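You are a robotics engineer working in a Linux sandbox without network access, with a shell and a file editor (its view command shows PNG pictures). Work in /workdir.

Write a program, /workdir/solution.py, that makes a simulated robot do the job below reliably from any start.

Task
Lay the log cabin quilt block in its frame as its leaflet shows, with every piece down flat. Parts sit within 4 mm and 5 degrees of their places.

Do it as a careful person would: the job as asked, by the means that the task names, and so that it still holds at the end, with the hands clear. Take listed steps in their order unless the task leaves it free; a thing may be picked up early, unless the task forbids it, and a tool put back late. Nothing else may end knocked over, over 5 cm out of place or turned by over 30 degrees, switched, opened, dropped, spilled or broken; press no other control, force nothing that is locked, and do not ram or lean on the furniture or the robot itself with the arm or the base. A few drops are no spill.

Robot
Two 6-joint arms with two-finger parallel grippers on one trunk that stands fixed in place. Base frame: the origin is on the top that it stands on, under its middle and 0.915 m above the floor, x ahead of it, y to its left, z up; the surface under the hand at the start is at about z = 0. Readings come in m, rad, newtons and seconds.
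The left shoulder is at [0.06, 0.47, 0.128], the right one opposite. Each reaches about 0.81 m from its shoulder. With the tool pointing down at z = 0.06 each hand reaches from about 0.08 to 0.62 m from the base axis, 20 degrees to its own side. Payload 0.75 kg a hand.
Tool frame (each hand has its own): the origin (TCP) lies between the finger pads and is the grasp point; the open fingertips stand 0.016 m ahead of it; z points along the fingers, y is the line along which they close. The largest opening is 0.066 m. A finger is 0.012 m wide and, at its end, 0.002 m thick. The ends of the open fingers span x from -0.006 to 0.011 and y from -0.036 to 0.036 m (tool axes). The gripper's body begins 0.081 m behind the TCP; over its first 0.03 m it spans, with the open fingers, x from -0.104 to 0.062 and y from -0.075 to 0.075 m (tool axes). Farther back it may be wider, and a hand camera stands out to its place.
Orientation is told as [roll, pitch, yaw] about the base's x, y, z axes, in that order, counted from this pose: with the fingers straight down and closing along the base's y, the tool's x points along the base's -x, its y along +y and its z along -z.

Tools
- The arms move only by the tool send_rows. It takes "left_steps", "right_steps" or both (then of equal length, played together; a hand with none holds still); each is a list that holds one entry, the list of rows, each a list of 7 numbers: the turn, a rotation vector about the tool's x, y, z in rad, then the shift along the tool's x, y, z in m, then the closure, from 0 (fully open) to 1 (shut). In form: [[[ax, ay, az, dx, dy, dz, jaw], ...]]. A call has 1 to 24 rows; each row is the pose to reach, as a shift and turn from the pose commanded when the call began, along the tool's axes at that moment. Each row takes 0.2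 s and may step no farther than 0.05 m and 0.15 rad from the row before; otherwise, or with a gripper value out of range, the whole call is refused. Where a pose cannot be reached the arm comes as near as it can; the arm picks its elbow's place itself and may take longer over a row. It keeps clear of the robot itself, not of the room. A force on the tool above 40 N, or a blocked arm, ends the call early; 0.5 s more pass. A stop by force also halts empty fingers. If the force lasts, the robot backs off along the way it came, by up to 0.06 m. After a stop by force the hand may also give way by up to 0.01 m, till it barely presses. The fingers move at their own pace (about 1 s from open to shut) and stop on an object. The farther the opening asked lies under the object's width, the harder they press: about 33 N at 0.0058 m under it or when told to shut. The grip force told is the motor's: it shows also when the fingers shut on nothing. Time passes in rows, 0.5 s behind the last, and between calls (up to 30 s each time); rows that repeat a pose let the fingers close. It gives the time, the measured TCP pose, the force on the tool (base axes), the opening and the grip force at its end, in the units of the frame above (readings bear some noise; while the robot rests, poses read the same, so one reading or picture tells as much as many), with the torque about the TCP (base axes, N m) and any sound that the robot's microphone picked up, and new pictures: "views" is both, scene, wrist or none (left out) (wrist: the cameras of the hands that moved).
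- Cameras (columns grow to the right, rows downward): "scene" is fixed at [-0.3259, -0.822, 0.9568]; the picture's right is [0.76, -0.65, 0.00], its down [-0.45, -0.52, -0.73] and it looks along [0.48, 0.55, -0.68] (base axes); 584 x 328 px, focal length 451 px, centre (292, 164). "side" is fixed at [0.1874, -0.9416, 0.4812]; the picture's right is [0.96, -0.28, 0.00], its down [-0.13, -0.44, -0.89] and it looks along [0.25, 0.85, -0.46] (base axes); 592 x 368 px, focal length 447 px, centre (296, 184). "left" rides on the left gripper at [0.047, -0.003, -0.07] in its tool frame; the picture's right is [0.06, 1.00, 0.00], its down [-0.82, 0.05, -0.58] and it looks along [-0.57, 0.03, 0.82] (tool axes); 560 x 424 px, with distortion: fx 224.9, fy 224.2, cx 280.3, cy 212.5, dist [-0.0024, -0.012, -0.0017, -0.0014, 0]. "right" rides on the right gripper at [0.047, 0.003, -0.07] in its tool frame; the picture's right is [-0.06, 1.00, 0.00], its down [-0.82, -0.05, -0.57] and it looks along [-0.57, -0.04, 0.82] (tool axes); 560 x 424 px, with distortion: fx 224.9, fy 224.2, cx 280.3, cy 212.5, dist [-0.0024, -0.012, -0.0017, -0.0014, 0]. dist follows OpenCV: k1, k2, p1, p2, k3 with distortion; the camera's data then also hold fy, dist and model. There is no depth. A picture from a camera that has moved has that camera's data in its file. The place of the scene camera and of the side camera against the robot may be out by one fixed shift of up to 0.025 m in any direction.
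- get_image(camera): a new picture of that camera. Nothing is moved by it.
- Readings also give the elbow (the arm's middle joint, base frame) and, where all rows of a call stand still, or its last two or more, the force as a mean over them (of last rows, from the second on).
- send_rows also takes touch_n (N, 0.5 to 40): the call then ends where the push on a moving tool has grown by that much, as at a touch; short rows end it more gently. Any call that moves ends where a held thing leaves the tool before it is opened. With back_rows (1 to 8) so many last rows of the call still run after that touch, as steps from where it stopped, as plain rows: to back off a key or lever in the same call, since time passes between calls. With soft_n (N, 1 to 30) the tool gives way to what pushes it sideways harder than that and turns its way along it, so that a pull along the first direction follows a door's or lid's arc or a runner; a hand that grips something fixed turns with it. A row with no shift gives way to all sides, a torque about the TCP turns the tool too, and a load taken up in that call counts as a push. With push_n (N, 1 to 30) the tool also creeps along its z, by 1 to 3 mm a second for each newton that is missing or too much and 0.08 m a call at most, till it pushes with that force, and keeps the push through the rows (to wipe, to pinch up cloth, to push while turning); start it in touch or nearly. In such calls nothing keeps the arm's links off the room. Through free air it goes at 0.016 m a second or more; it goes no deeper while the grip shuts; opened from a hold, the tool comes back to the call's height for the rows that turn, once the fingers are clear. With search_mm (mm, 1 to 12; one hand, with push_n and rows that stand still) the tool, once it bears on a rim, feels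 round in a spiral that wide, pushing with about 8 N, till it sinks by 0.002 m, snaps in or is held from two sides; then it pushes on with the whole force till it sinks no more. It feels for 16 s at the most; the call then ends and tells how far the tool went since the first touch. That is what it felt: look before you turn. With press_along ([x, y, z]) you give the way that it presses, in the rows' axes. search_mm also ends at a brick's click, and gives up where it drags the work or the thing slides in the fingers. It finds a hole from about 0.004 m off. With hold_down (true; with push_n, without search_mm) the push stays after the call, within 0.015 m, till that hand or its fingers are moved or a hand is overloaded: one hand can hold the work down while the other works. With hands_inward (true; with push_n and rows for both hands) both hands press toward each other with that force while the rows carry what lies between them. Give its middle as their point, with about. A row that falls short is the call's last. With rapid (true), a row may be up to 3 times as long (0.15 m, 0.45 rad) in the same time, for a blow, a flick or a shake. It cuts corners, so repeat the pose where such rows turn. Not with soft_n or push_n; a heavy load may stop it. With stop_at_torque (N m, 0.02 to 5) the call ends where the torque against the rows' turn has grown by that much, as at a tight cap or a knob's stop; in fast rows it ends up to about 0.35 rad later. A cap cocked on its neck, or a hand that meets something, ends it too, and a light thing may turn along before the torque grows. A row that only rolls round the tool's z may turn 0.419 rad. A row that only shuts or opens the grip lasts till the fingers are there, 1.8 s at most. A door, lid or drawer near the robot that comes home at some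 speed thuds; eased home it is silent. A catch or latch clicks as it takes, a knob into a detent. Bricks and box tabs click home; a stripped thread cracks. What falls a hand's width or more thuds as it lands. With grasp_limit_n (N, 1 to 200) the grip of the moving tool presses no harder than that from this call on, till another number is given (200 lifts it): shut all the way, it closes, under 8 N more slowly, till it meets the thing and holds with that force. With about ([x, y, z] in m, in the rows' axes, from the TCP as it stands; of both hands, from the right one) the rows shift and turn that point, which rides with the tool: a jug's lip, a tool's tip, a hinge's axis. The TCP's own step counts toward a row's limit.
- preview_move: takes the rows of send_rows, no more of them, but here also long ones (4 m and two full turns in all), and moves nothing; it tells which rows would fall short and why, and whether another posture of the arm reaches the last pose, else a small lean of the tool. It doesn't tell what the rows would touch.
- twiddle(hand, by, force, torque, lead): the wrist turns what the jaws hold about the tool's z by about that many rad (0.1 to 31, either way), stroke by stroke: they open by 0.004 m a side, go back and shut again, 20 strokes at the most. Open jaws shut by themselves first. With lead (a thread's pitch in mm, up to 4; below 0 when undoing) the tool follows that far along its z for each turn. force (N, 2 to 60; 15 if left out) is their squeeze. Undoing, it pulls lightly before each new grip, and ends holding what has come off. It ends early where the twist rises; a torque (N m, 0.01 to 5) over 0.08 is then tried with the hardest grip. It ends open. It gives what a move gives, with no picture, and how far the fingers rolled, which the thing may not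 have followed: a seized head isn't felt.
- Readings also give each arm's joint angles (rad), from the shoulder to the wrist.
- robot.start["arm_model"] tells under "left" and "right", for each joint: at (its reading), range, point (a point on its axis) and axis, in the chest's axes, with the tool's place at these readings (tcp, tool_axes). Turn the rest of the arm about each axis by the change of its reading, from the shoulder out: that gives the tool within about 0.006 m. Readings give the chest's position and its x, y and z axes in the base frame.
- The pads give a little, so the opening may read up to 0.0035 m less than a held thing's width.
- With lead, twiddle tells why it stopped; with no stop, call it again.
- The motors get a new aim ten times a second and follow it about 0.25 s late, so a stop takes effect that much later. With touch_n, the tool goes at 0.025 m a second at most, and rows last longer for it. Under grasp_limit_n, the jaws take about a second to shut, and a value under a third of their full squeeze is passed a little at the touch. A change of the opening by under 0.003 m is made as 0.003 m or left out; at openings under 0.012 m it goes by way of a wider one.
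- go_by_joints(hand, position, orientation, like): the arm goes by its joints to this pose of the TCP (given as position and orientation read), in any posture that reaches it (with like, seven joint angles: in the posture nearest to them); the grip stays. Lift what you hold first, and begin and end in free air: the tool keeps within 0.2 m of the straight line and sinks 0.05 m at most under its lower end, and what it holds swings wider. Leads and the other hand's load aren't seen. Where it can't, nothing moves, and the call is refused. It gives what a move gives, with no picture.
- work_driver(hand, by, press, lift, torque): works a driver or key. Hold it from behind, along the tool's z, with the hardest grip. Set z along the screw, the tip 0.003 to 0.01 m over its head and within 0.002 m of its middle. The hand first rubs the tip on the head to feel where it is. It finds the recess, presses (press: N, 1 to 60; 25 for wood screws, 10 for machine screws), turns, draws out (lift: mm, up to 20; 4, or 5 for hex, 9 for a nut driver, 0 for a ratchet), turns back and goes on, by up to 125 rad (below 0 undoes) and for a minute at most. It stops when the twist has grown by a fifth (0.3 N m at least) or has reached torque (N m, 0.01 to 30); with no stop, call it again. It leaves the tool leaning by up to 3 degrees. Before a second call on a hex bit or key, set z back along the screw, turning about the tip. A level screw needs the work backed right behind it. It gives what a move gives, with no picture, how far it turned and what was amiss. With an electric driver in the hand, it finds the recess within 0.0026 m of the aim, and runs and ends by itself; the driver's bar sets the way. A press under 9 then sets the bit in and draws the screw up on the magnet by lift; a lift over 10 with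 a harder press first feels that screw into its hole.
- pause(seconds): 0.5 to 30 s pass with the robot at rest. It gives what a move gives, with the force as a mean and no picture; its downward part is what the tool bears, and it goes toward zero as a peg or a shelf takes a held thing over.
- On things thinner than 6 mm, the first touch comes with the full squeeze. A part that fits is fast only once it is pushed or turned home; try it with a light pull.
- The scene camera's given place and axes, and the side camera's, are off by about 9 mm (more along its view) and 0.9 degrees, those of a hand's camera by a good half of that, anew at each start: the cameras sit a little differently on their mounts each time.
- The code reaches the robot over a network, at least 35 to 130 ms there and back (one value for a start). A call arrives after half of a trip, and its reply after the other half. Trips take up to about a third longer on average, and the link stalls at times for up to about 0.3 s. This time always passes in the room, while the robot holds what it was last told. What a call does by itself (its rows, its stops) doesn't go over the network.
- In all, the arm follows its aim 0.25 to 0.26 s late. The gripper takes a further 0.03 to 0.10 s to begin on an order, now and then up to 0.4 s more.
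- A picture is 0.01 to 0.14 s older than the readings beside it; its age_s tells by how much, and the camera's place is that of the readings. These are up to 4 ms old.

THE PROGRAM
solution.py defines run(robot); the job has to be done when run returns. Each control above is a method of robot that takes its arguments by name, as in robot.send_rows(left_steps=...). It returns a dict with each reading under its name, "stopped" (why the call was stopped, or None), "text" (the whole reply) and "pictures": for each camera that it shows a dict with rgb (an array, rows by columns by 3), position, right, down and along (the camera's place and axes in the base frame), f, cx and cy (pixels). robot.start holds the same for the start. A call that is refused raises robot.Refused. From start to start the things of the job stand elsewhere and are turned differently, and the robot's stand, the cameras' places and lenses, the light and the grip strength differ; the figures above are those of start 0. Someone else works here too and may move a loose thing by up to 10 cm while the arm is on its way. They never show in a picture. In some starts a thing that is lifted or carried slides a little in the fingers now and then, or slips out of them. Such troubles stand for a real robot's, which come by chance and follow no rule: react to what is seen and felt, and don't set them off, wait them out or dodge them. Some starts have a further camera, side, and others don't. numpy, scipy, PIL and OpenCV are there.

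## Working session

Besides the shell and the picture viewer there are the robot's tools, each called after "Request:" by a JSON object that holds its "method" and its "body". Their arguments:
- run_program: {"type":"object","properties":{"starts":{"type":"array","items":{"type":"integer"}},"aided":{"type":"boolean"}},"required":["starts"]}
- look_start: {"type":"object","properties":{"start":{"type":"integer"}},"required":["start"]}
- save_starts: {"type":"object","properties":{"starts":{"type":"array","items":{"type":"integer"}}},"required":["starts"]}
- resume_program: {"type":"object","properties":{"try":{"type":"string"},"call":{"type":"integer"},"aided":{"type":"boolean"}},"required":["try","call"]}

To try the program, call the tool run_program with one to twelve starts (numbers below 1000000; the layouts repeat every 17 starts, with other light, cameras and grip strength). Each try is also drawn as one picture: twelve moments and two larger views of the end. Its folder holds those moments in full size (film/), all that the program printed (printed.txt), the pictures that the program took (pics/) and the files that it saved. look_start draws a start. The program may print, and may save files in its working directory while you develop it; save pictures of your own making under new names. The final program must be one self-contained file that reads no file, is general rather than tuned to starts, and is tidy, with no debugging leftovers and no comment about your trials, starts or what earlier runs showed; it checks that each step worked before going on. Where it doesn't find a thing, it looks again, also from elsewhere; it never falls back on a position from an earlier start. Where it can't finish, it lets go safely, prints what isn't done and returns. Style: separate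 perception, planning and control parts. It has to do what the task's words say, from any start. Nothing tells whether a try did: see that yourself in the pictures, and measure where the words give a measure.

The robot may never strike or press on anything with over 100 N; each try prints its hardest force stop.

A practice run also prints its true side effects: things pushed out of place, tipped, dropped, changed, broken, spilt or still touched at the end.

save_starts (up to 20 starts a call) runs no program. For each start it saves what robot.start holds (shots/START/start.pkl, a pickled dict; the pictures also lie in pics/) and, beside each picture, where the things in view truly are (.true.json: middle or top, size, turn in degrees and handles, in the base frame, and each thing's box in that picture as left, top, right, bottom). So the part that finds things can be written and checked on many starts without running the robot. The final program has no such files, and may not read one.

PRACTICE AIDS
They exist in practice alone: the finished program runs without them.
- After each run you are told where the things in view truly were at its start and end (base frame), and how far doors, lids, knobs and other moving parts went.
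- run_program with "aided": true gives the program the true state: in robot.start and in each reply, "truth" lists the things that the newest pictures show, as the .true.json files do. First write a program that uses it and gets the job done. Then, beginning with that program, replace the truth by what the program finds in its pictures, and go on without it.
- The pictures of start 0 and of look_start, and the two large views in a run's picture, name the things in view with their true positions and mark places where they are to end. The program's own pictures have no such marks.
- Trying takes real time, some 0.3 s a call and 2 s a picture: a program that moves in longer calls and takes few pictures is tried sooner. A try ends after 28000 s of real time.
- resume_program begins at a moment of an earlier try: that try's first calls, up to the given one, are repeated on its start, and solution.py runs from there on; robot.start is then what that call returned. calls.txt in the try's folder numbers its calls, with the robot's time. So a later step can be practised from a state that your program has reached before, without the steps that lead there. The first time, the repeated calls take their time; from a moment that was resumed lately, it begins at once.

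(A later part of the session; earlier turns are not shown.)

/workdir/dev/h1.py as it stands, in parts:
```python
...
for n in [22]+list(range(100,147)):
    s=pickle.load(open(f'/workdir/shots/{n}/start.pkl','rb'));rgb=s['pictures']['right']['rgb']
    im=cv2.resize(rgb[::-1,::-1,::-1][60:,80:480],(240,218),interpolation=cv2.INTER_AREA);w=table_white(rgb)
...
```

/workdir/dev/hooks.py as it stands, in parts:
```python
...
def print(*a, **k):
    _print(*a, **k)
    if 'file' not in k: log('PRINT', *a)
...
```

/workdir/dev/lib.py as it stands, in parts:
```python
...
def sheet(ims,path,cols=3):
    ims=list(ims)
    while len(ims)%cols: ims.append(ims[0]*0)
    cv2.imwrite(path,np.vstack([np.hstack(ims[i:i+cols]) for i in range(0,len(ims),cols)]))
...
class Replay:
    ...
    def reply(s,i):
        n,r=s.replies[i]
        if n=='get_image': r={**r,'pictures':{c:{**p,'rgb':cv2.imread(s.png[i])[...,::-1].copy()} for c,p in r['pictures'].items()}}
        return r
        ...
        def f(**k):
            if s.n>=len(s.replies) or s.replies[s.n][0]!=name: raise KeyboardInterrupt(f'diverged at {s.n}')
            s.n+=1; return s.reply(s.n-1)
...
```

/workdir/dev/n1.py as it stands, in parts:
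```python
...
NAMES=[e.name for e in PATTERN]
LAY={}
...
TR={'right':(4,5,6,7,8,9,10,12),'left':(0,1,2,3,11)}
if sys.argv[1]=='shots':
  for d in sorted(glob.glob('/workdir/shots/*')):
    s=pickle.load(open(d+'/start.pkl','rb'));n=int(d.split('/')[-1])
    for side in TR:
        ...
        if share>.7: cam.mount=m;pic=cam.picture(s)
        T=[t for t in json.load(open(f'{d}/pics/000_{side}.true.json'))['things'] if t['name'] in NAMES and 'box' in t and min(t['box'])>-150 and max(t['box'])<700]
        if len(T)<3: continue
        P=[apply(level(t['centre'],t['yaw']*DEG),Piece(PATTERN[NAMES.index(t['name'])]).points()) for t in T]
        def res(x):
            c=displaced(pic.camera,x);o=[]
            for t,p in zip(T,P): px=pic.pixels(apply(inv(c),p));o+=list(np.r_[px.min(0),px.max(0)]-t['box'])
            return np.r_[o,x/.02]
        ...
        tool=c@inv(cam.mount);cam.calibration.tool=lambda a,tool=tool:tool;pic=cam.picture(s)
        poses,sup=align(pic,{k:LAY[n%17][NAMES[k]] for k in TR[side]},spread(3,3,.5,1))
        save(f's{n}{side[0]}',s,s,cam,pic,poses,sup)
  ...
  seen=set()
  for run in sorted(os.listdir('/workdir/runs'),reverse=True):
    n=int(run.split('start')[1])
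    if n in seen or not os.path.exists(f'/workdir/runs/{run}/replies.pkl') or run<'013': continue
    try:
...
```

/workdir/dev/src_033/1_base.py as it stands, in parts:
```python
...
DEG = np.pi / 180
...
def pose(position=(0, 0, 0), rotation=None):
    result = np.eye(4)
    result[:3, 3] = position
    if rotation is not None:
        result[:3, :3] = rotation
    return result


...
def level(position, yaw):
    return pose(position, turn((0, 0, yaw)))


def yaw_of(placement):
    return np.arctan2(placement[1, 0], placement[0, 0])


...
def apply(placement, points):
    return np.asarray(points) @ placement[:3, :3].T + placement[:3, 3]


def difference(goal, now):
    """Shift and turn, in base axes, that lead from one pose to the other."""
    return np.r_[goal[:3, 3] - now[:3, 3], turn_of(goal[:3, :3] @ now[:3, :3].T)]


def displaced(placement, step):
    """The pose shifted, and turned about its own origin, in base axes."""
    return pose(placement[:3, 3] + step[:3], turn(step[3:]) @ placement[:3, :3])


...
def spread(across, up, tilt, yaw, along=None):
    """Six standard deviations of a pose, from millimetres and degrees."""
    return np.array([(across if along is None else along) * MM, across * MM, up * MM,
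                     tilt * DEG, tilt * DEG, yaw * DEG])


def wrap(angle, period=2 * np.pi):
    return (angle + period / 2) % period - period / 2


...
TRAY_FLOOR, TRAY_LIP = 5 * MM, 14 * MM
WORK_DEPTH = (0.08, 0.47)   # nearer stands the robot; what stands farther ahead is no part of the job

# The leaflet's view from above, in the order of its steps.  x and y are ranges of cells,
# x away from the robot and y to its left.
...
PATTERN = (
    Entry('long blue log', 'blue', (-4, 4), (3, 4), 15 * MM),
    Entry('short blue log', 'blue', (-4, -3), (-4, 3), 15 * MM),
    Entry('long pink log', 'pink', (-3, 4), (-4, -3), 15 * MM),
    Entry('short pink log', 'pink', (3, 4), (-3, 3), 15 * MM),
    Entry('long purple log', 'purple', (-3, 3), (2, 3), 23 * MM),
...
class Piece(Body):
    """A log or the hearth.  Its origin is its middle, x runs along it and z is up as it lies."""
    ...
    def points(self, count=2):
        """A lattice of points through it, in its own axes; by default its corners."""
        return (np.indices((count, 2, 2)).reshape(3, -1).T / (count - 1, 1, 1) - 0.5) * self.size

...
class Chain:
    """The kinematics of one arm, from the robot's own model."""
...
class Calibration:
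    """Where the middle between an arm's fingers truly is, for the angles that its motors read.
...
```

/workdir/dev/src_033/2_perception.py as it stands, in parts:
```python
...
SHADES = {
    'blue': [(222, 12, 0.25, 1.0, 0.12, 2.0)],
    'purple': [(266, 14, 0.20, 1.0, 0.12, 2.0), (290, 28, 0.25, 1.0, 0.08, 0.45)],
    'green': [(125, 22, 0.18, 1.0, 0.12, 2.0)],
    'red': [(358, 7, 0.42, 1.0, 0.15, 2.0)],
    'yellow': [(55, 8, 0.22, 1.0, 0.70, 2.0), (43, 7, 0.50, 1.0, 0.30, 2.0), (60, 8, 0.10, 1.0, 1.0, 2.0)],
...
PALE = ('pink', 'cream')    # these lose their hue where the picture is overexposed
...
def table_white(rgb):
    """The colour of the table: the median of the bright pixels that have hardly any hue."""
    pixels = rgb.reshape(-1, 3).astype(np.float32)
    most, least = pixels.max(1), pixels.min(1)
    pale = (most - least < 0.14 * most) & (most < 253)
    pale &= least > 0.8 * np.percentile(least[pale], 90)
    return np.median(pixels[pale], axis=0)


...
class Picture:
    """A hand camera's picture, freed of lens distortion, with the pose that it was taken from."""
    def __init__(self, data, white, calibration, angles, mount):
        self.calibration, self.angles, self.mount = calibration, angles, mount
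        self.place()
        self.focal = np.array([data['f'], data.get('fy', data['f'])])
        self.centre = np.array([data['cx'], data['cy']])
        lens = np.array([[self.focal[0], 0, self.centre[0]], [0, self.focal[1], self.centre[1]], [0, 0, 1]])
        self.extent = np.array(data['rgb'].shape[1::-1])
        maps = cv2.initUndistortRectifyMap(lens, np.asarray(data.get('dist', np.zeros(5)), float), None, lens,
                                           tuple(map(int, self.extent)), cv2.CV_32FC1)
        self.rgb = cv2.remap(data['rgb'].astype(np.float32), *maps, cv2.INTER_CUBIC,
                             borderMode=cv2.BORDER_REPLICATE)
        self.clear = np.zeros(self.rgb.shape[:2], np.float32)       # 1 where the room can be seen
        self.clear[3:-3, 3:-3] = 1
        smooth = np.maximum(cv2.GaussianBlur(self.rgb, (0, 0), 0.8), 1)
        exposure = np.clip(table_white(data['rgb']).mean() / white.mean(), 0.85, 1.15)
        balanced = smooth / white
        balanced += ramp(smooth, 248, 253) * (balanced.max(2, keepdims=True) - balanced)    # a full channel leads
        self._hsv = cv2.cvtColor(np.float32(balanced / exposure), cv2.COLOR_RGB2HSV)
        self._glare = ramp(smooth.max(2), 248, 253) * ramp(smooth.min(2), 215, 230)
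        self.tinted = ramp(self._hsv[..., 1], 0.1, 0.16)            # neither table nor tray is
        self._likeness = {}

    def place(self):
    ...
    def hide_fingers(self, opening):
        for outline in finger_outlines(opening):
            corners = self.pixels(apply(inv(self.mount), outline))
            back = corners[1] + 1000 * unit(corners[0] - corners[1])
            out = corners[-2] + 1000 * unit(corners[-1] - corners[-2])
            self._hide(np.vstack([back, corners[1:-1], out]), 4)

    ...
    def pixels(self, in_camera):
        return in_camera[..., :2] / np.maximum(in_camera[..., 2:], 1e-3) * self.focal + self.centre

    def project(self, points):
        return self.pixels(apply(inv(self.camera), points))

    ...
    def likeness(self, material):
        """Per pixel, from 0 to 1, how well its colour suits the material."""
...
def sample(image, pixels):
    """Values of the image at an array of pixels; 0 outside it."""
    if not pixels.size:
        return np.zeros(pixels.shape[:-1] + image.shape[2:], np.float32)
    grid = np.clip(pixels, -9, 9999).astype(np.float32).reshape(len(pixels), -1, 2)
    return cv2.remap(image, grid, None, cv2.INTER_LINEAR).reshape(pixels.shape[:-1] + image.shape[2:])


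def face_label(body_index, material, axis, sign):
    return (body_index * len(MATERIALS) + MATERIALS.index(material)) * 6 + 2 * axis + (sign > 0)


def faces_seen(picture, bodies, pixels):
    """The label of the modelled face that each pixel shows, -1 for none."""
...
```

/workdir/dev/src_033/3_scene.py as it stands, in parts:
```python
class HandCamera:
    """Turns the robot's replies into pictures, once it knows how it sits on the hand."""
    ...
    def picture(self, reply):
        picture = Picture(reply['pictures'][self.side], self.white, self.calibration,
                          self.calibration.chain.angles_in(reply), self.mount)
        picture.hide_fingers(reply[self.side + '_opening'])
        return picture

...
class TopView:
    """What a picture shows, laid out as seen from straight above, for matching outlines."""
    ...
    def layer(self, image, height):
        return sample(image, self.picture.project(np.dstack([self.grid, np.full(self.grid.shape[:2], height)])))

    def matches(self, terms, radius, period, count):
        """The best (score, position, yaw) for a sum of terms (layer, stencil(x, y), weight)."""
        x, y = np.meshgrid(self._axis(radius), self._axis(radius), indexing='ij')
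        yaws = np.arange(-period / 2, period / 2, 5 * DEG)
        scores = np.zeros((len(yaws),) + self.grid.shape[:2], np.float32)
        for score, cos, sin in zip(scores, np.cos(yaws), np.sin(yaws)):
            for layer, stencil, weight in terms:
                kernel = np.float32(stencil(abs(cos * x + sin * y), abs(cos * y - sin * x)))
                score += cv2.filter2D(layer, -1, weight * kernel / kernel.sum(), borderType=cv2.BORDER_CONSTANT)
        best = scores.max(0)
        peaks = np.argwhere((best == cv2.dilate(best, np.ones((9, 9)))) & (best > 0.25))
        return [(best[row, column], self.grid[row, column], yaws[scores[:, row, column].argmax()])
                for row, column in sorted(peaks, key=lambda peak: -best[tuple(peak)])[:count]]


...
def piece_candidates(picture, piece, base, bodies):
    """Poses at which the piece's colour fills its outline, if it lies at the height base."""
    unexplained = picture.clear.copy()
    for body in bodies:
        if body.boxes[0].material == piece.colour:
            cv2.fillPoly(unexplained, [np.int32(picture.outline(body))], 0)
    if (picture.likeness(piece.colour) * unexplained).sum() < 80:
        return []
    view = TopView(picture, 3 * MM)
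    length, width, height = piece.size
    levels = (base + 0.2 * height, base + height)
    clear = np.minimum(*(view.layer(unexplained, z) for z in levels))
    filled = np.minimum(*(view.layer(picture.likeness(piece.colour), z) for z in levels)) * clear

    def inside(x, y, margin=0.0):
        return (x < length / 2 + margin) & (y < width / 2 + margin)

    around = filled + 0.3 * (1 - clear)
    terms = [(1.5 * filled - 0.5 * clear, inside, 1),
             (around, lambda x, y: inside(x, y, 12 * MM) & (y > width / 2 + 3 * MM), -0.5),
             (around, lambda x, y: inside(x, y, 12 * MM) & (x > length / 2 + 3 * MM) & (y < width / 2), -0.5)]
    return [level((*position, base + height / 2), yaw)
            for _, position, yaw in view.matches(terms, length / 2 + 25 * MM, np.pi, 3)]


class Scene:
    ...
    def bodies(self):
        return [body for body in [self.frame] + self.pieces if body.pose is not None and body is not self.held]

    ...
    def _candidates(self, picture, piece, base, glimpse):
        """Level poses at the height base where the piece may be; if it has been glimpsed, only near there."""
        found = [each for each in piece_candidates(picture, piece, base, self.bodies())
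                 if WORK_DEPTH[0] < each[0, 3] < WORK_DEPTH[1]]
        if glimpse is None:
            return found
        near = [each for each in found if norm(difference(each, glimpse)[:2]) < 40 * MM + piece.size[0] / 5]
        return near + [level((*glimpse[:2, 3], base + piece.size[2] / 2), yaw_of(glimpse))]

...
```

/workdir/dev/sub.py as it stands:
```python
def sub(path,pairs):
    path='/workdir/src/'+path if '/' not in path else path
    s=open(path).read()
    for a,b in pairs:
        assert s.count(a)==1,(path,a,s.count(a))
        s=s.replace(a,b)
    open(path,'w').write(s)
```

View /workdir/v/o.jpg

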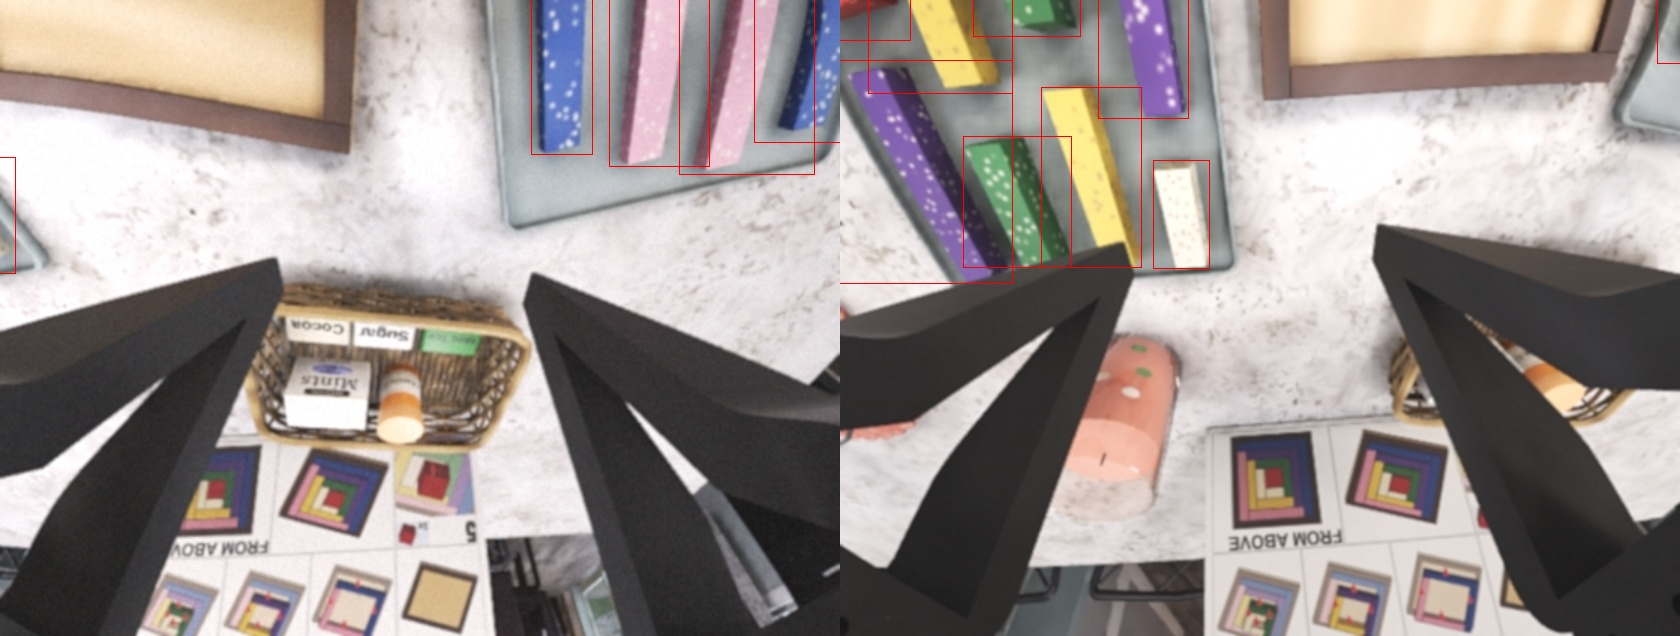

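```bash
cd /workdir && export OMP_NUM_THREADS=1; python3 - <<'EOF'
s=open('/workdir/dev/n1.py').read()
s=s.replace("        def res(x):","        P=[p.min(0)+np.indices((2,2,2)).reshape(3,-1).T*np.ptp(p,axis=0) for p in P]\n        def res(x):")
s=s.replace("for d in sorted(glob.glob('/workdir/shots/*')):\n    s=","for d in sorted(glob.glob('/workdir/shots/*'))[int(sys.argv[2])::2]:\n    s=")
s=s.replace("spread(3,3,.5,1))","spread(6,6,1,2))")
open('/workdir/dev/n1.py','w').write(s)
EOF
rm data/s*; (timeout 560 python3 dev/n1.py shots 0 > /tmp/n1a.txt 2>&1 &); timeout 570 python3 dev/n1.py shots 1 > /tmp/n1c.txt 2>&1; sleep 10; cat /tmp/n1a.txt /tmp/n1c.txt | awk '{print substr($4,2)}' | sort -n | awk '{a[NR]=$1} END{for(i=1;i<=10;i++) printf a[int(NR*i/10)]" "; print NR}'; cat /tmp/n1a.txt /tmp/n1c.txt | awk '{print substr($4,2), $0}'  | sort -n | head -12
```

```text
0.34 0.36 0.40 0.43 0.48 0.55 0.67 0.92 0.95 0.97 234
0.27 s101l 5 L1267 e0.27 c0.57
0.27 s152l 5 L1181 e0.27 c0.56
0.27 s186l 5 L1529 e0.27 c0.56
0.29 s100l 5 L1102 e0.29 c0.71
0.29 s169l 5 L1253 e0.29 c0.59
0.29 s190l 5 L1383 e0.29 c0.77
0.30 s113l 5 L1976 e0.30 c0.58
0.30 s135l 5 L1526 e0.30 c0.59
0.30 s156l 5 L1416 e0.30 c0.74
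0.30 s161l 5 L1552 e0.30 c0.71
0.30 s173l 5 L1869 e0.30 c0.65
0.30 s25l 5 L1625 e0.30 c0.58
```

```bash
cd /workdir && export OMP_NUM_THREADS=1; cat > /tmp/t.py <<'EOF'
exec(open('/workdir/dev/n1.py').read().split("if sys.argv[1]=='shots'")[0])
for n,side in ((101,'left'),(180,'right')):
    d=f'/workdir/shots/{n}';s=pickle.load(open(d+'/start.pkl','rb'))
    cam=HandCamera(s,Calibration(Chain(s,side)));pic=cam.picture(s)
    T=[t for t in json.load(open(f'{d}/pics/000_{side}.true.json'))['things'] if t['name'] in NAMES and 'box' in t and min(t['box'])>-150 and max(t['box'])<700]
    for mode in (0,1):
        P=[apply(level(t['centre'],t['yaw']*DEG),Piece(PATTERN[NAMES.index(t['name'])]).points()) for t in T]
        if mode: P=[p.min(0)+np.indices((2,2,2)).reshape(3,-1).T*np.ptp(p,axis=0) for p in P]
        def res(x):
            c=displaced(pic.camera,x);o=[]
            for t,p in zip(T,P): px=pic.pixels(apply(inv(c),p));o+=list(np.r_[px.min(0),px.max(0)]-t['box'])
            return np.r_[o,x/.02]
        r=least_squares(res,np.zeros(6),loss='soft_l1',x_scale=.01);print(r.x/U,r.fun.round())
    print([(t['name'],t['centre'],t['yaw']) for t in T][:2],LAY[n%17][T[0]['name']][:3,3])
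EOF
python3 /tmp/t.py
```

```text
[177.313   6.215 -30.73   -5.384  37.592  -3.338] [ -4. -66.   2.  -7. -13.   0.  14.   6.  -8.  -0.   0.   3.   8.  15.  -5.   0. -29. -73.  -0.   1.  10.  -0.   4.  -2.   9.   0.  -2.  -5.  33.  -3.]
[171.611  -3.03  -28.651  -4.291  36.725  -3.174] [ -2. -65.  -0.  -3.  -9.  -1.  17.   9.  -5.  -0.   2.   6.  10.  17.  -5.   3. -46. -75.   2.   3.   0.  -1.   6.  -0.   9.  -0.  -1.  -4.  32.  -3.]
[('long blue log', [0.232, 0.321, 0.013], 14.0), ('short blue log', [0.264, 0.143, 0.013], 14.0)] [0.232 0.321 0.013]
[157.751 -12.562 -12.844   6.195  31.895  -0.321] [ -27. -100.  -23.    3.  -21. -134.   15.   -0.   19.    1.  -33.    4.   20.    4.    0.    7.   10.    0.  -12.    4.   50.   -1.    7.    6.   -3.   -9.  -18.    9.   38.   -6.   15.   20.   -4.
   -7.   -5.   -1.   -2.  -29.   24.   -1.    8.   -1.   -1.    5.   28.   -0.]
[152.403 -10.57   -7.403   5.909  30.512  -0.277] [ -27. -107.  -17.    3.  -22. -139.   20.   -0.   20.    2.  -30.    3.   19.    3.   -0.    7.   10.    1.  -11.    4.   49.   -2.    8.    7.   -1.   -8.  -16.    8.   37.   -7.   15.   20.   -3.
   -6.   -6.   -2.   -2.  -29.   25.   -1.    8.   -1.   -0.    5.   27.   -0.]
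[('short blue log', [0.223, 0.15, 0.013], -8.0), ('long pink log', [0.253, 0.206, 0.013], -8.0)] [0.223 0.15  0.013]
```

```bash
cd /workdir && export OMP_NUM_THREADS=1; python3 - <<'EOF'
s=open('/workdir/dev/n1.py').read()
s=s.replace("and min(t['box'])>-150 and max(t['box'])<700]","and min(t['box'])>-120 and max(t['box'])<640 and t['name'] in [NAMES[k] for k in TR[side]]]")
s=s.replace("if len(T)<3: continue","if len(T)<2: continue")
s=s.replace("o+=list(np.r_[px.min(0),px.max(0)]-t['box'])","o+=list((np.r_[px.min(0),px.max(0)]-t['box'])*(np.array(t['box'])>0)*(np.array(t['box'])<560))")
s=s.replace("return np.r_[o,x/.02]","return np.r_[np.array(o)/4,x/spread(8,8,3,3)]").replace("loss='soft_l1',","")
s=s.replace("spread(6,6,1,2))","spread(8,8,1.5,2))")
open('/workdir/dev/n1.py','w').write(s)
EOF
rm data/s*; (timeout 560 python3 dev/n1.py shots 0 > /tmp/n1a.txt 2>&1 &); timeout 570 python3 dev/n1.py shots 1 > /tmp/n1c.txt 2>&1; sleep 10; cat /tmp/n1a.txt /tmp/n1c.txt | awk '{print substr($4,2)}' | sort -n | awk '{a[NR]=$1} END{for(i=1;i<=10;i++) printf a[int(NR*i/10)]" "; print NR}'; cat /tmp/n1a.txt /tmp/n1c.txt | awk '{print substr($4,2), $0}'  | sort -n | head -12
```

```text
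0.93 0.94 0.95 0.95 0.96 0.96 0.96 0.97 0.97 0.99 234
0.24 s101l 5 L1185 e0.24 c0.73
0.27 s169l 5 L1239 e0.27 c0.66
0.29 s118l 5 L1607 e0.29 c0.70
0.30 s152l 5 L1035 e0.30 c0.72
0.32 s135l 5 L1625 e0.32 c0.72
0.32 s186l 5 L1419 e0.32 c0.83
0.36 s16l 5 L1198 e0.36 c0.72
0.41 s104l 5 L265 e0.41 c0.81
0.62 s157r 8 L1610 e0.62 c0.94
0.71 s121l 5 L268 e0.71 c0.98
0.91 s127r 8 L2039 e0.91 c0.99
0.92 s107r 8 L2283 e0.92 c0.99
```

```bash
cd /workdir && export OMP_NUM_THREADS=1; for n in s101l s169l s118l s152l s135l s186l s16l s104l s157r s121l; do rm data/$n.pkl; done; cat > dev/n2.py <<'EOF'
exec(open('/workdir/dev/lib.py').read())
class Cal:
    def __init__(s,t): s.t=t
    def tool(s,a): return s.t
    def jacobian(s,a): return np.zeros((6,24))
def load(name):
    d=pickle.load(open(f'/workdir/data/{name}.pkl','rb'))
    pic=Picture(d['data'],d['white'],Cal(d['tool']),None,d['mount']);pic.hide_fingers(d['opening']);ps={}
    for k,q in d['poses'].items(): ps[k]=Piece(PATTERN[k]);ps[k].pose=q
    return pic,ps,d
ALL=sorted(f[:-4] for f in os.listdir('/workdir/data') if f.endswith('.pkl'))
EOF
cat > dev/n3.py <<'EOF'
exec(open('/workdir/dev/n2.py').read())
import collections
np.set_printoptions(precision=2)
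D=collections.defaultdict(list)
for name in ALL:
    pic,ps,d=load(name);B=list(ps.values());H,W=pic.clear.shape
    px=np.dstack(np.meshgrid(np.arange(W),np.arange(H))).astype(float)[:260];lab=faces_seen(pic,B,px)
    for i,p in enumerate(B):
        for kind,faces in (('top',[(2,1)]),('side',[(1,1),(1,-1)]),('end',[(0,-1)])):
            m=np.isin(lab,[face_label(i,p.colour,*f) for f in faces])&(pic.clear[:260]>.99)
            m=cv2.erode(np.uint8(m),np.ones((5,5)))>0
            if m.sum()<(60 if kind=='top' else 15): continue
            rgb=pic.rgb[:260][m];hsv=pic._hsv[:260][m].copy();c=SHADES[p.colour][-(p.colour=='cream')][0];hsv[:,0]=wrap(hsv[:,0]-c,360)+c
            D[p.colour,kind].append((pic.likeness(p.colour)[:260][m].mean(),*np.median(hsv,0),name+p.name[0],np.median(rgb,0).astype(int),d['white'].astype(int)))
pickle.dump(dict(D),open('/tmp/D.pkl','wb'))
for c,v in sorted(D.items()):
    a=np.array([x[:4] for x in v]);q=[0,2,50,98,100];print(*c,len(v),'hue',np.percentile(a[:,1],q).round(),'sat',np.percentile(a[:,2],q),'val',np.percentile(a[:,3],q),'poor',(a[:,0]<.7).sum(),(a[:,0]<.5).sum())
    for x in sorted(v,key=lambda x:x[0])[:6 if c[1]=='top' else 2]:
        if x[0]<.6: print('    ',np.array(x[:4]),*x[4:])
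EOF
python3 dev/n3.py
```

```text
blue side 127 hue [221. 223. 227. 242. 248.] sat [0.35 0.38 0.47 0.54 0.58] val [0.27 0.28 0.34 0.45 0.54] poor 6 6
     [  0.01 247.58   0.35   0.31] s109ll [47 43 67] [228 218 217]
     [  0.01 244.81   0.36   0.34] s187ll [54 50 75] [243 231 221]
blue top 375 hue [219. 220. 224. 227. 228.] sat [0.41 0.45 0.51 0.57 0.6 ] val [0.62 0.73 0.87 1.07 1.24] poor 0 0
cream end 115 hue [33. 35. 39. 44. 47.] sat [0.18 0.2  0.24 0.29 0.32] val [0.56 0.59 0.7  0.89 0.96] poor 3 1
     [ 0.44 36.16  0.24  0.96] s22rl [241 204 161] [249 234 221]
cream side 39 hue [32. 34. 42. 51. 54.] sat [0.09 0.1  0.19 0.29 0.33] val [0.5  0.53 0.71 0.98 1.1 ] poor 2 0
     [ 0.56 45.1   0.2   0.5 ] s155ls [101  94  79] [204 202 200]
cream top 284 hue [  0.   0.  60. 127. 180.] sat [0.   0.   0.03 0.05 0.08] val [1.03 1.05 1.1  1.19 1.26] poor 1 0
green end 78 hue [ 99. 105. 116. 123. 125.] sat [0.26 0.27 0.3  0.34 0.35] val [0.25 0.26 0.3  0.36 0.38] poor 2 1
     [ 0.36 98.54  0.35  0.35] r80rl [52 63 39] [215 201 192]
green side 151 hue [110. 112. 120. 131. 136.] sat [0.25 0.28 0.32 0.36 0.42] val [0.31 0.32 0.39 0.51 0.78] poor 0 0
green top 358 hue [112. 123. 130. 139. 143.] sat [0.25 0.27 0.33 0.38 0.4 ] val [0.59 0.69 0.77 0.93 1.01] poor 0 0
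pink side 198 hue [307. 323. 343. 350. 351.] sat [0.23 0.26 0.32 0.46 0.47] val [0.35 0.37 0.52 0.72 0.78] poor 8 7
     [  0.   310.62   0.23   0.52] s114ll [101  80  95] [196 208 196]
     [  0.04 312.63   0.26   0.35] s124ll [82 58 73] [233 221 221]
pink top 376 hue [257. 300. 331. 340. 360.] sat [0.   0.03 0.12 0.16 0.24] val [0.94 0.99 1.06 1.18 1.25] poor 2 2
     [  0.   259.07   0.17   1.2 ] s114ls [209 208 235] [196 208 196]
     [  0.01 257.35   0.16   1.22] s114ll [210 211 238] [196 208 196]
purple side 129 hue [250. 253. 266. 273. 298.] sat [0.24 0.33 0.4  0.43 0.45] val [0.29 0.31 0.39 0.52 0.59] poor 2 0
     [  0.52 297.81   0.24   0.35] s124rs [73 56 81] [225 226 233]
     [  0.53 249.97   0.4    0.36] r44rs [58 51 84] [231 229 231]
purple top 386 hue [259. 261. 266. 273. 281.] sat [0.34 0.35 0.42 0.46 0.48] val [0.73 0.77 0.86 1.03 1.1 ] poor 1 0
     [  0.51 281.24   0.36   0.95] r80rs [168 112 170] [215 201 192]
red side 139 hue [361. 362. 363. 364. 365.] sat [0.57 0.59 0.63 0.66 0.68] val [0.4  0.46 0.56 0.73 0.81] poor 0 0
red top 163 hue [355. 356. 359. 361. 362.] sat [0.43 0.46 0.54 0.6  0.61] val [0.82 0.84 0.92 1.08 1.12] poor 5 0
     [  0.56 356.17   0.43   1.02] r62rr [248 134 140] [217 211 210]
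yellow side 119 hue [38. 39. 42. 47. 53.] sat [0.56 0.57 0.61 0.64 0.65] val [0.55 0.57 0.7  0.96 1.08] poor 0 0
yellow top 384 hue [49. 51. 54. 60. 60.] sat [0.16 0.27 0.41 0.51 0.53] val [0.96 1.02 1.07 1.14 1.25] poor 0 0
```

```bash
cd /workdir && export OMP_NUM_THREADS=1; cat > /tmp/t.py <<'EOF'
exec(open('/workdir/dev/n2.py').read())
ims=[]
for n in sys.argv[1:]:
    pic,ps,d=load(n);im=np.ascontiguousarray(d['data']['rgb'][::-1,::-1,::-1]);cv2.putText(im,f'{n} {d["white"].astype(int)}',(2,16),0,.6,(0,255,255),1,cv2.LINE_AA);ims.append(im)
sheet(ims,'/workdir/v/o.jpg',3)
EOF
python3 /tmp/t.py s114l r80r r62r s22r s124r s187l
```

```text
(no output)
```

View /workdir/v/o.jpg

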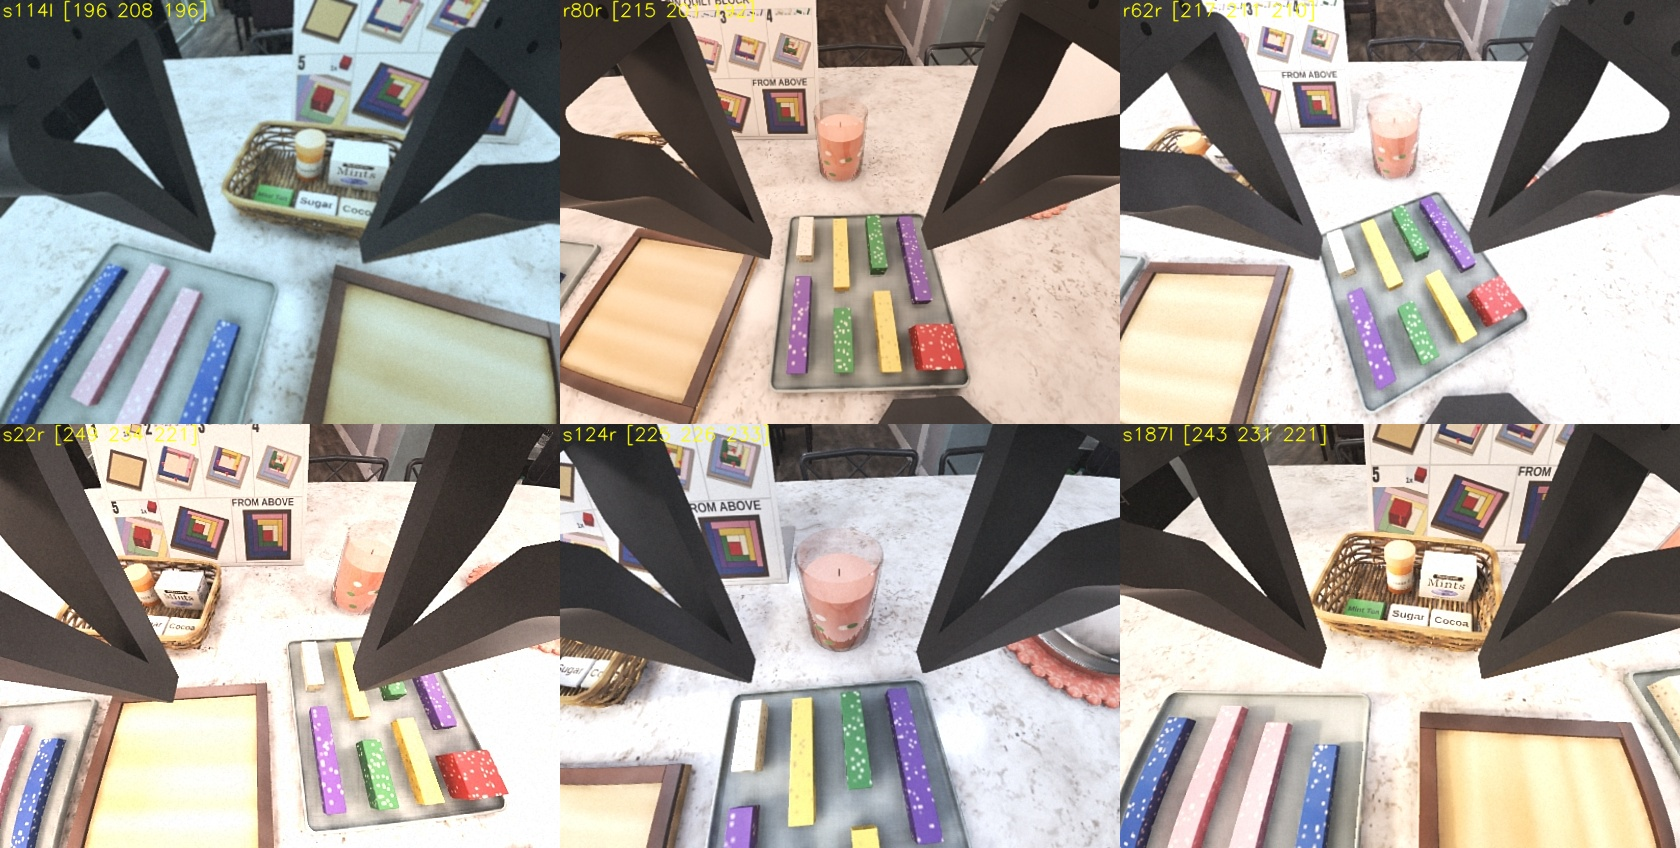

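```bash
cd /workdir && export OMP_NUM_THREADS=1; python3 - <<'EOF'
exec(open('/workdir/dev/sub.py').read())
sub('2_perception.py',[('''    """The colour of the table: the median of the bright pixels that have hardly any hue."""
    pixels = rgb.reshape(-1, 3).astype(np.float32)
    most, least = pixels.max(1), pixels.min(1)
    pale = (most - least < 0.14 * most) & (most < 253)
    pale &= least > 0.8 * np.percentile(least[pale], 90)
    return np.median(pixels[pale], axis=0)
''','''    """The colour of the table: the median of the bright pixels that have hardly any hue but the camera's cast."""
    pixels = rgb[::3, ::3].reshape(-1, 3).astype(np.float32)
    pixels, white = pixels[pixels.max(1) < 253], np.ones(3)
    for saturation in (0.35, 0.14, 0.1):
        balanced = pixels / white
        pale = np.ptp(balanced, axis=1) < saturation * balanced.max(1)
        pale &= balanced[:, 2] > 0.8 * np.percentile(balanced[pale, 2], 90)
        white = np.median(pixels[pale], axis=0)
    return white
''')])
EOF
cat > dev/n4.py <<'EOF'
# stores the calibration pictures of the runs with the labelled pictures
exec(open('/workdir/dev/n2.py').read())
seen=set()
for run in sorted(os.listdir('/workdir/runs'),reverse=True):
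    n=int(run.split('start')[1])
    if n in seen or not os.path.exists(f'/workdir/runs/{run}/replies.pkl') or run<'013': continue
    rb=Replay(run)
    for side in ('right','left'):
        f=f'/workdir/data/r{n}{side[0]}.pkl'
        ids=[i for i in rb.png if side in rb.replies[i][1]['pictures']][:2]
        if len(ids)==2 and os.path.exists(f):
            d=pickle.load(open(f,'rb'));d['cal']=[rb.reply(i)['pictures'][side]['rgb'] for i in ids];pickle.dump(d,open(f,'wb'));seen.add(n)
EOF
python3 dev/n4.py; python3 - <<'EOF'
s=open('/workdir/dev/n2.py').read()
s=s.replace("    pic=Picture(","    d['white']=np.median([table_white(i) for i in d.get('cal',[d['data']['rgb']])],axis=0)\n    pic=Picture(")
open('/workdir/dev/n2.py','w').write(s)
EOF
python3 dev/n3.py
```

```text
blue side 127 hue [222. 224. 227. 241. 248.] sat [0.35 0.38 0.47 0.53 0.54] val [0.27 0.28 0.34 0.46 0.53] poor 6 6
     [  0.01 247.58   0.35   0.31] s109ll [47 43 67] [228 218 217]
     [  0.01 244.79   0.36   0.35] s187ll [54 50 75] [242 230 220]
blue top 375 hue [219. 221. 224. 227. 228.] sat [0.41 0.45 0.51 0.56 0.57] val [0.62 0.73 0.87 1.06 1.23] poor 0 0
cream end 115 hue [34. 35. 39. 44. 53.] sat [0.18 0.19 0.24 0.29 0.29] val [0.57 0.58 0.7  0.9  0.99] poor 2 1
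     [ 0.18 38.45  0.23  0.99] s22rl [241 204 161] [240 222 209]
cream side 39 hue [33. 35. 42. 48. 49.] sat [0.1  0.1  0.19 0.29 0.34] val [0.5  0.53 0.71 0.98 1.1 ] poor 2 0
     [ 0.57 42.62  0.2   0.5 ] s155ls [101  94  79] [203 203 200]
cream top 284 hue [  0.   0.  60. 111. 177.] sat [0.   0.   0.03 0.05 0.07] val [1.03 1.05 1.1  1.18 1.21] poor 1 0
green end 78 hue [103. 108. 116. 123. 126.] sat [0.26 0.27 0.3  0.34 0.35] val [0.25 0.26 0.3  0.36 0.4 ] poor 1 0
green side 151 hue [111. 113. 120. 131. 133.] sat [0.26 0.27 0.32 0.36 0.42] val [0.31 0.32 0.39 0.52 0.78] poor 0 0
green top 358 hue [123. 124. 130. 139. 143.] sat [0.25 0.27 0.33 0.38 0.39] val [0.59 0.69 0.77 0.94 1.05] poor 0 0
pink side 198 hue [306. 325. 343. 351. 351.] sat [0.25 0.26 0.32 0.46 0.47] val [0.35 0.37 0.52 0.72 0.78] poor 5 5
     [  0.05 312.8    0.25   0.35] s124ll [82 58 73] [233 220 221]
     [  0.05 306.3    0.25   0.36] s108ll [62 44 56] [174 166 162]
pink top 376 hue [300. 300. 331. 339. 360.] sat [0.   0.03 0.12 0.17 0.24] val [0.94 0.99 1.06 1.18 1.24] poor 0 0
purple side 129 hue [250. 254. 266. 273. 299.] sat [0.24 0.33 0.4  0.43 0.45] val [0.29 0.31 0.39 0.52 0.59] poor 2 0
     [  0.51 298.96   0.24   0.35] s124rs [73 56 81] [225 226 234]
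     [  0.55 250.21   0.4    0.36] r44rs [58 51 84] [232 230 232]
purple top 386 hue [259. 261. 267. 272. 275.] sat [0.34 0.35 0.42 0.46 0.48] val [0.73 0.78 0.86 1.05 1.16] poor 0 0
red side 139 hue [361. 362. 363. 364. 364.] sat [0.57 0.59 0.63 0.66 0.68] val [0.4  0.46 0.56 0.73 0.81] poor 0 0
red top 163 hue [356. 356. 359. 361. 361.] sat [0.43 0.45 0.54 0.6  0.61] val [0.82 0.84 0.92 1.07 1.12] poor 5 0
     [  0.56 356.17   0.43   1.02] r62rr [248 134 140] [217 211 210]
yellow side 119 hue [38. 39. 42. 47. 53.] sat [0.56 0.57 0.61 0.64 0.65] val [0.55 0.57 0.7  0.98 1.08] poor 0 0
yellow top 384 hue [50. 51. 54. 60. 60.] sat [0.15 0.27 0.41 0.51 0.53] val [0.96 1.02 1.07 1.14 1.17] poor 0 0
```

```bash
cd /workdir && export OMP_NUM_THREADS=1; cat > dev/n5.py <<'EOF'
# rank and score of the true piece among the candidates
exec(open('/workdir/dev/n2.py').read())
np.set_printoptions(precision=2)
if os.path.exists('/tmp/cand.py'): exec(open('/tmp/cand.py').read())
_m=TopView.matches;M=[]
def m(s,terms,radius,period,count):
    r=_m(s,terms,radius,period,12);M[:]=[x for x in r if WORK_DEPTH[0]<x[1][0]<WORK_DEPTH[1]];return r[:count]
TopView.matches=m
def visible(pic,p): return sample(pic.clear,pic.project(apply(p.pose,p.points(9)*(1.1,1,1)))).min()>.99
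R=[]
for name in ALL[int(sys.argv[1])::2]:
    pic,ps,d=load(name)
    for k,p in ps.items():
        if p.colour in sys.argv[2:] and visible(pic,p):
            M.clear();c=piece_candidates(pic,p,TRAY_FLOOR,[q for j,q in ps.items() if j<k])
            hit=[norm(x[1]-p.pose[:2,3])<.015 and abs(wrap(x[2]-yaw_of(p.pose),p.period))<.2 for x in M]
            got=any(norm(difference(x,p.pose)[:2])<.015 for x in c)
            R.append((max([x[0] for x,h in zip(M,hit) if h],default=0),max([x[0] for x,h in zip(M,hit) if not h],default=0),hit.index(True) if any(hit) else 99,got,name,p.name))
a=np.array([r[:4] for r in R]);print(len(R),'score',np.percentile(a[:,0],[0,5,50]),'margin',np.percentile(a[:,0]-a[:,1],[0,5,50]),'not first',(a[:,2]>0).sum(),'lost',(a[:,3]==0).sum())
for r in sorted(R,key=lambda r:r[0]-r[1])[:8]: print('  ',np.array(r[:4]),*r[4:])
EOF
rm -f /tmp/cand.py; (python3 dev/n5.py 0 cream > /tmp/a.txt 2>&1 &); python3 dev/n5.py 1 cream; sleep 8; cat /tmp/a.txt
```

```text
119 score [0.5  0.63 0.85] margin [-0.05  0.08  0.34] not first 3 lost 1
   [0.5  0.55 1.   0.  ] r56r long cream log
   [0.59 0.61 1.   1.  ] r22r long cream log
   [0.63 0.64 1.   1.  ] r14r long cream log
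   [0.66 0.65 0.   1.  ] s126r long cream log
   [0.63 0.6  0.   1.  ] r24r long cream log
   [0.71 0.66 0.   1.  ] r70r long cream log
   [0.63 0.54 0.   1.  ] r23r long cream log
   [0.78 0.69 0.   1.  ] r34r long cream log
132 score [0.   0.74 0.86] margin [-0.46  0.15  0.4 ] not first 1 lost 1
   [ 0.    0.46 99.    0.  ] r73l short cream log
   [0.61 0.61 0.   1.  ] s145r long cream log
   [0.77 0.7  0.   1.  ] s159r long cream log
   [0.64 0.57 0.   1.  ] r67l short cream log
   [0.8  0.69 0.   1.  ] s163r long cream log
   [0.76 0.63 0.   1.  ] s139r long cream log
   [0.82 0.68 0.   1.  ] r24l short cream log
   [0.77 0.62 0.   1.  ] r64l short cream log
```

```bash
cd /workdir && export OMP_NUM_THREADS=1; python3 - <<'EOF'
exec(open('/workdir/dev/sub.py').read())
sub('1_base.py',[('''WORK_DEPTH = (0.08, 0.47)   # nearer stands the robot; what stands farther ahead is no part of the job
''','''WORK_DEPTH = (0.08, 0.47)   # nearer stands the robot; what stands farther ahead is no part of the job
WORK_WIDTH = 0.63           # nor is what stands farther to either side
''')])
sub('2_perception.py',[('''    'red': [(358, 7, 0.42, 1.0, 0.15, 2.0)],''','''    'red': [(358, 7, 0.42, 1.0, 0.15, 2.0), (357, 7, 0.33, 1.0, 0.90, 2.0)],'''),
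('''        self._likeness = {}
''','''        self.lightness = np.clip(self._hsv[..., 2], 0.7, 1.15) - 1  # beyond the table's
        self._likeness = {}
''')])
sub('3_scene.py',[('''    def matches(self, terms, radius, period, count):
        """The best (score, position, yaw) for a sum of terms (layer, stencil(x, y), weight)."""
''','''    def matches(self, terms, radius, period, count):
        """The best (score, position, yaw) in the work area for a sum of terms (layer, stencil(x, y), weight)."""
'''),
('''        best = scores.max(0)
''','''        ahead, aside = np.moveaxis(self.grid, 2, 0)
        best = scores.max(0) * (WORK_DEPTH[0] < ahead) * (ahead < WORK_DEPTH[1]) * (abs(aside) < WORK_WIDTH)
'''),
('''    around = filled + 0.3 * (1 - clear)
    terms = [(1.5 * filled - 0.5 * clear, inside, 1),
''','''    lightness = 2 * (piece.colour in PALE) * view.layer(picture.lightness * picture.clear, base + height)
    around = filled + 0.3 * (1 - clear) + lightness
    terms = [(1.5 * filled - 0.5 * clear + lightness, inside, 1),
'''),
('''    """Poses at which the piece's colour fills its outline, if it lies at the height base."""''',
'''    """Poses at which the piece's colour fills its outline, if it lies at the height base.  A pale piece
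    also stands out by being lighter than what is around it."""'''),
('''        found = [each for each in piece_candidates(picture, piece, base, self.bodies())
                 if WORK_DEPTH[0] < each[0, 3] < WORK_DEPTH[1]]
''','''        found = piece_candidates(picture, piece, base, self.bodies())
''')])
EOF
(python3 dev/n5.py 0 cream > /tmp/a.txt 2>&1 &); python3 dev/n5.py 1 cream; sleep 8; cat /tmp/a.txt
```

```text
119 score [0.97 1.12 1.45] margin [0.21 0.3  0.65] not first 0 lost 0
   [1.11 0.9  0.   1.  ] r23r long cream log
   [1.14 0.9  0.   1.  ] s126r long cream log
   [1.06 0.81 0.   1.  ] r72r long cream log
   [0.97 0.71 0.   1.  ] r1r long cream log
   [1.03 0.75 0.   1.  ] r22r long cream log
   [1.26 0.98 0.   1.  ] r6r long cream log
   [1.08 0.79 0.   1.  ] r14r long cream log
   [1.25 0.94 0.   1.  ] r45r long cream log
```

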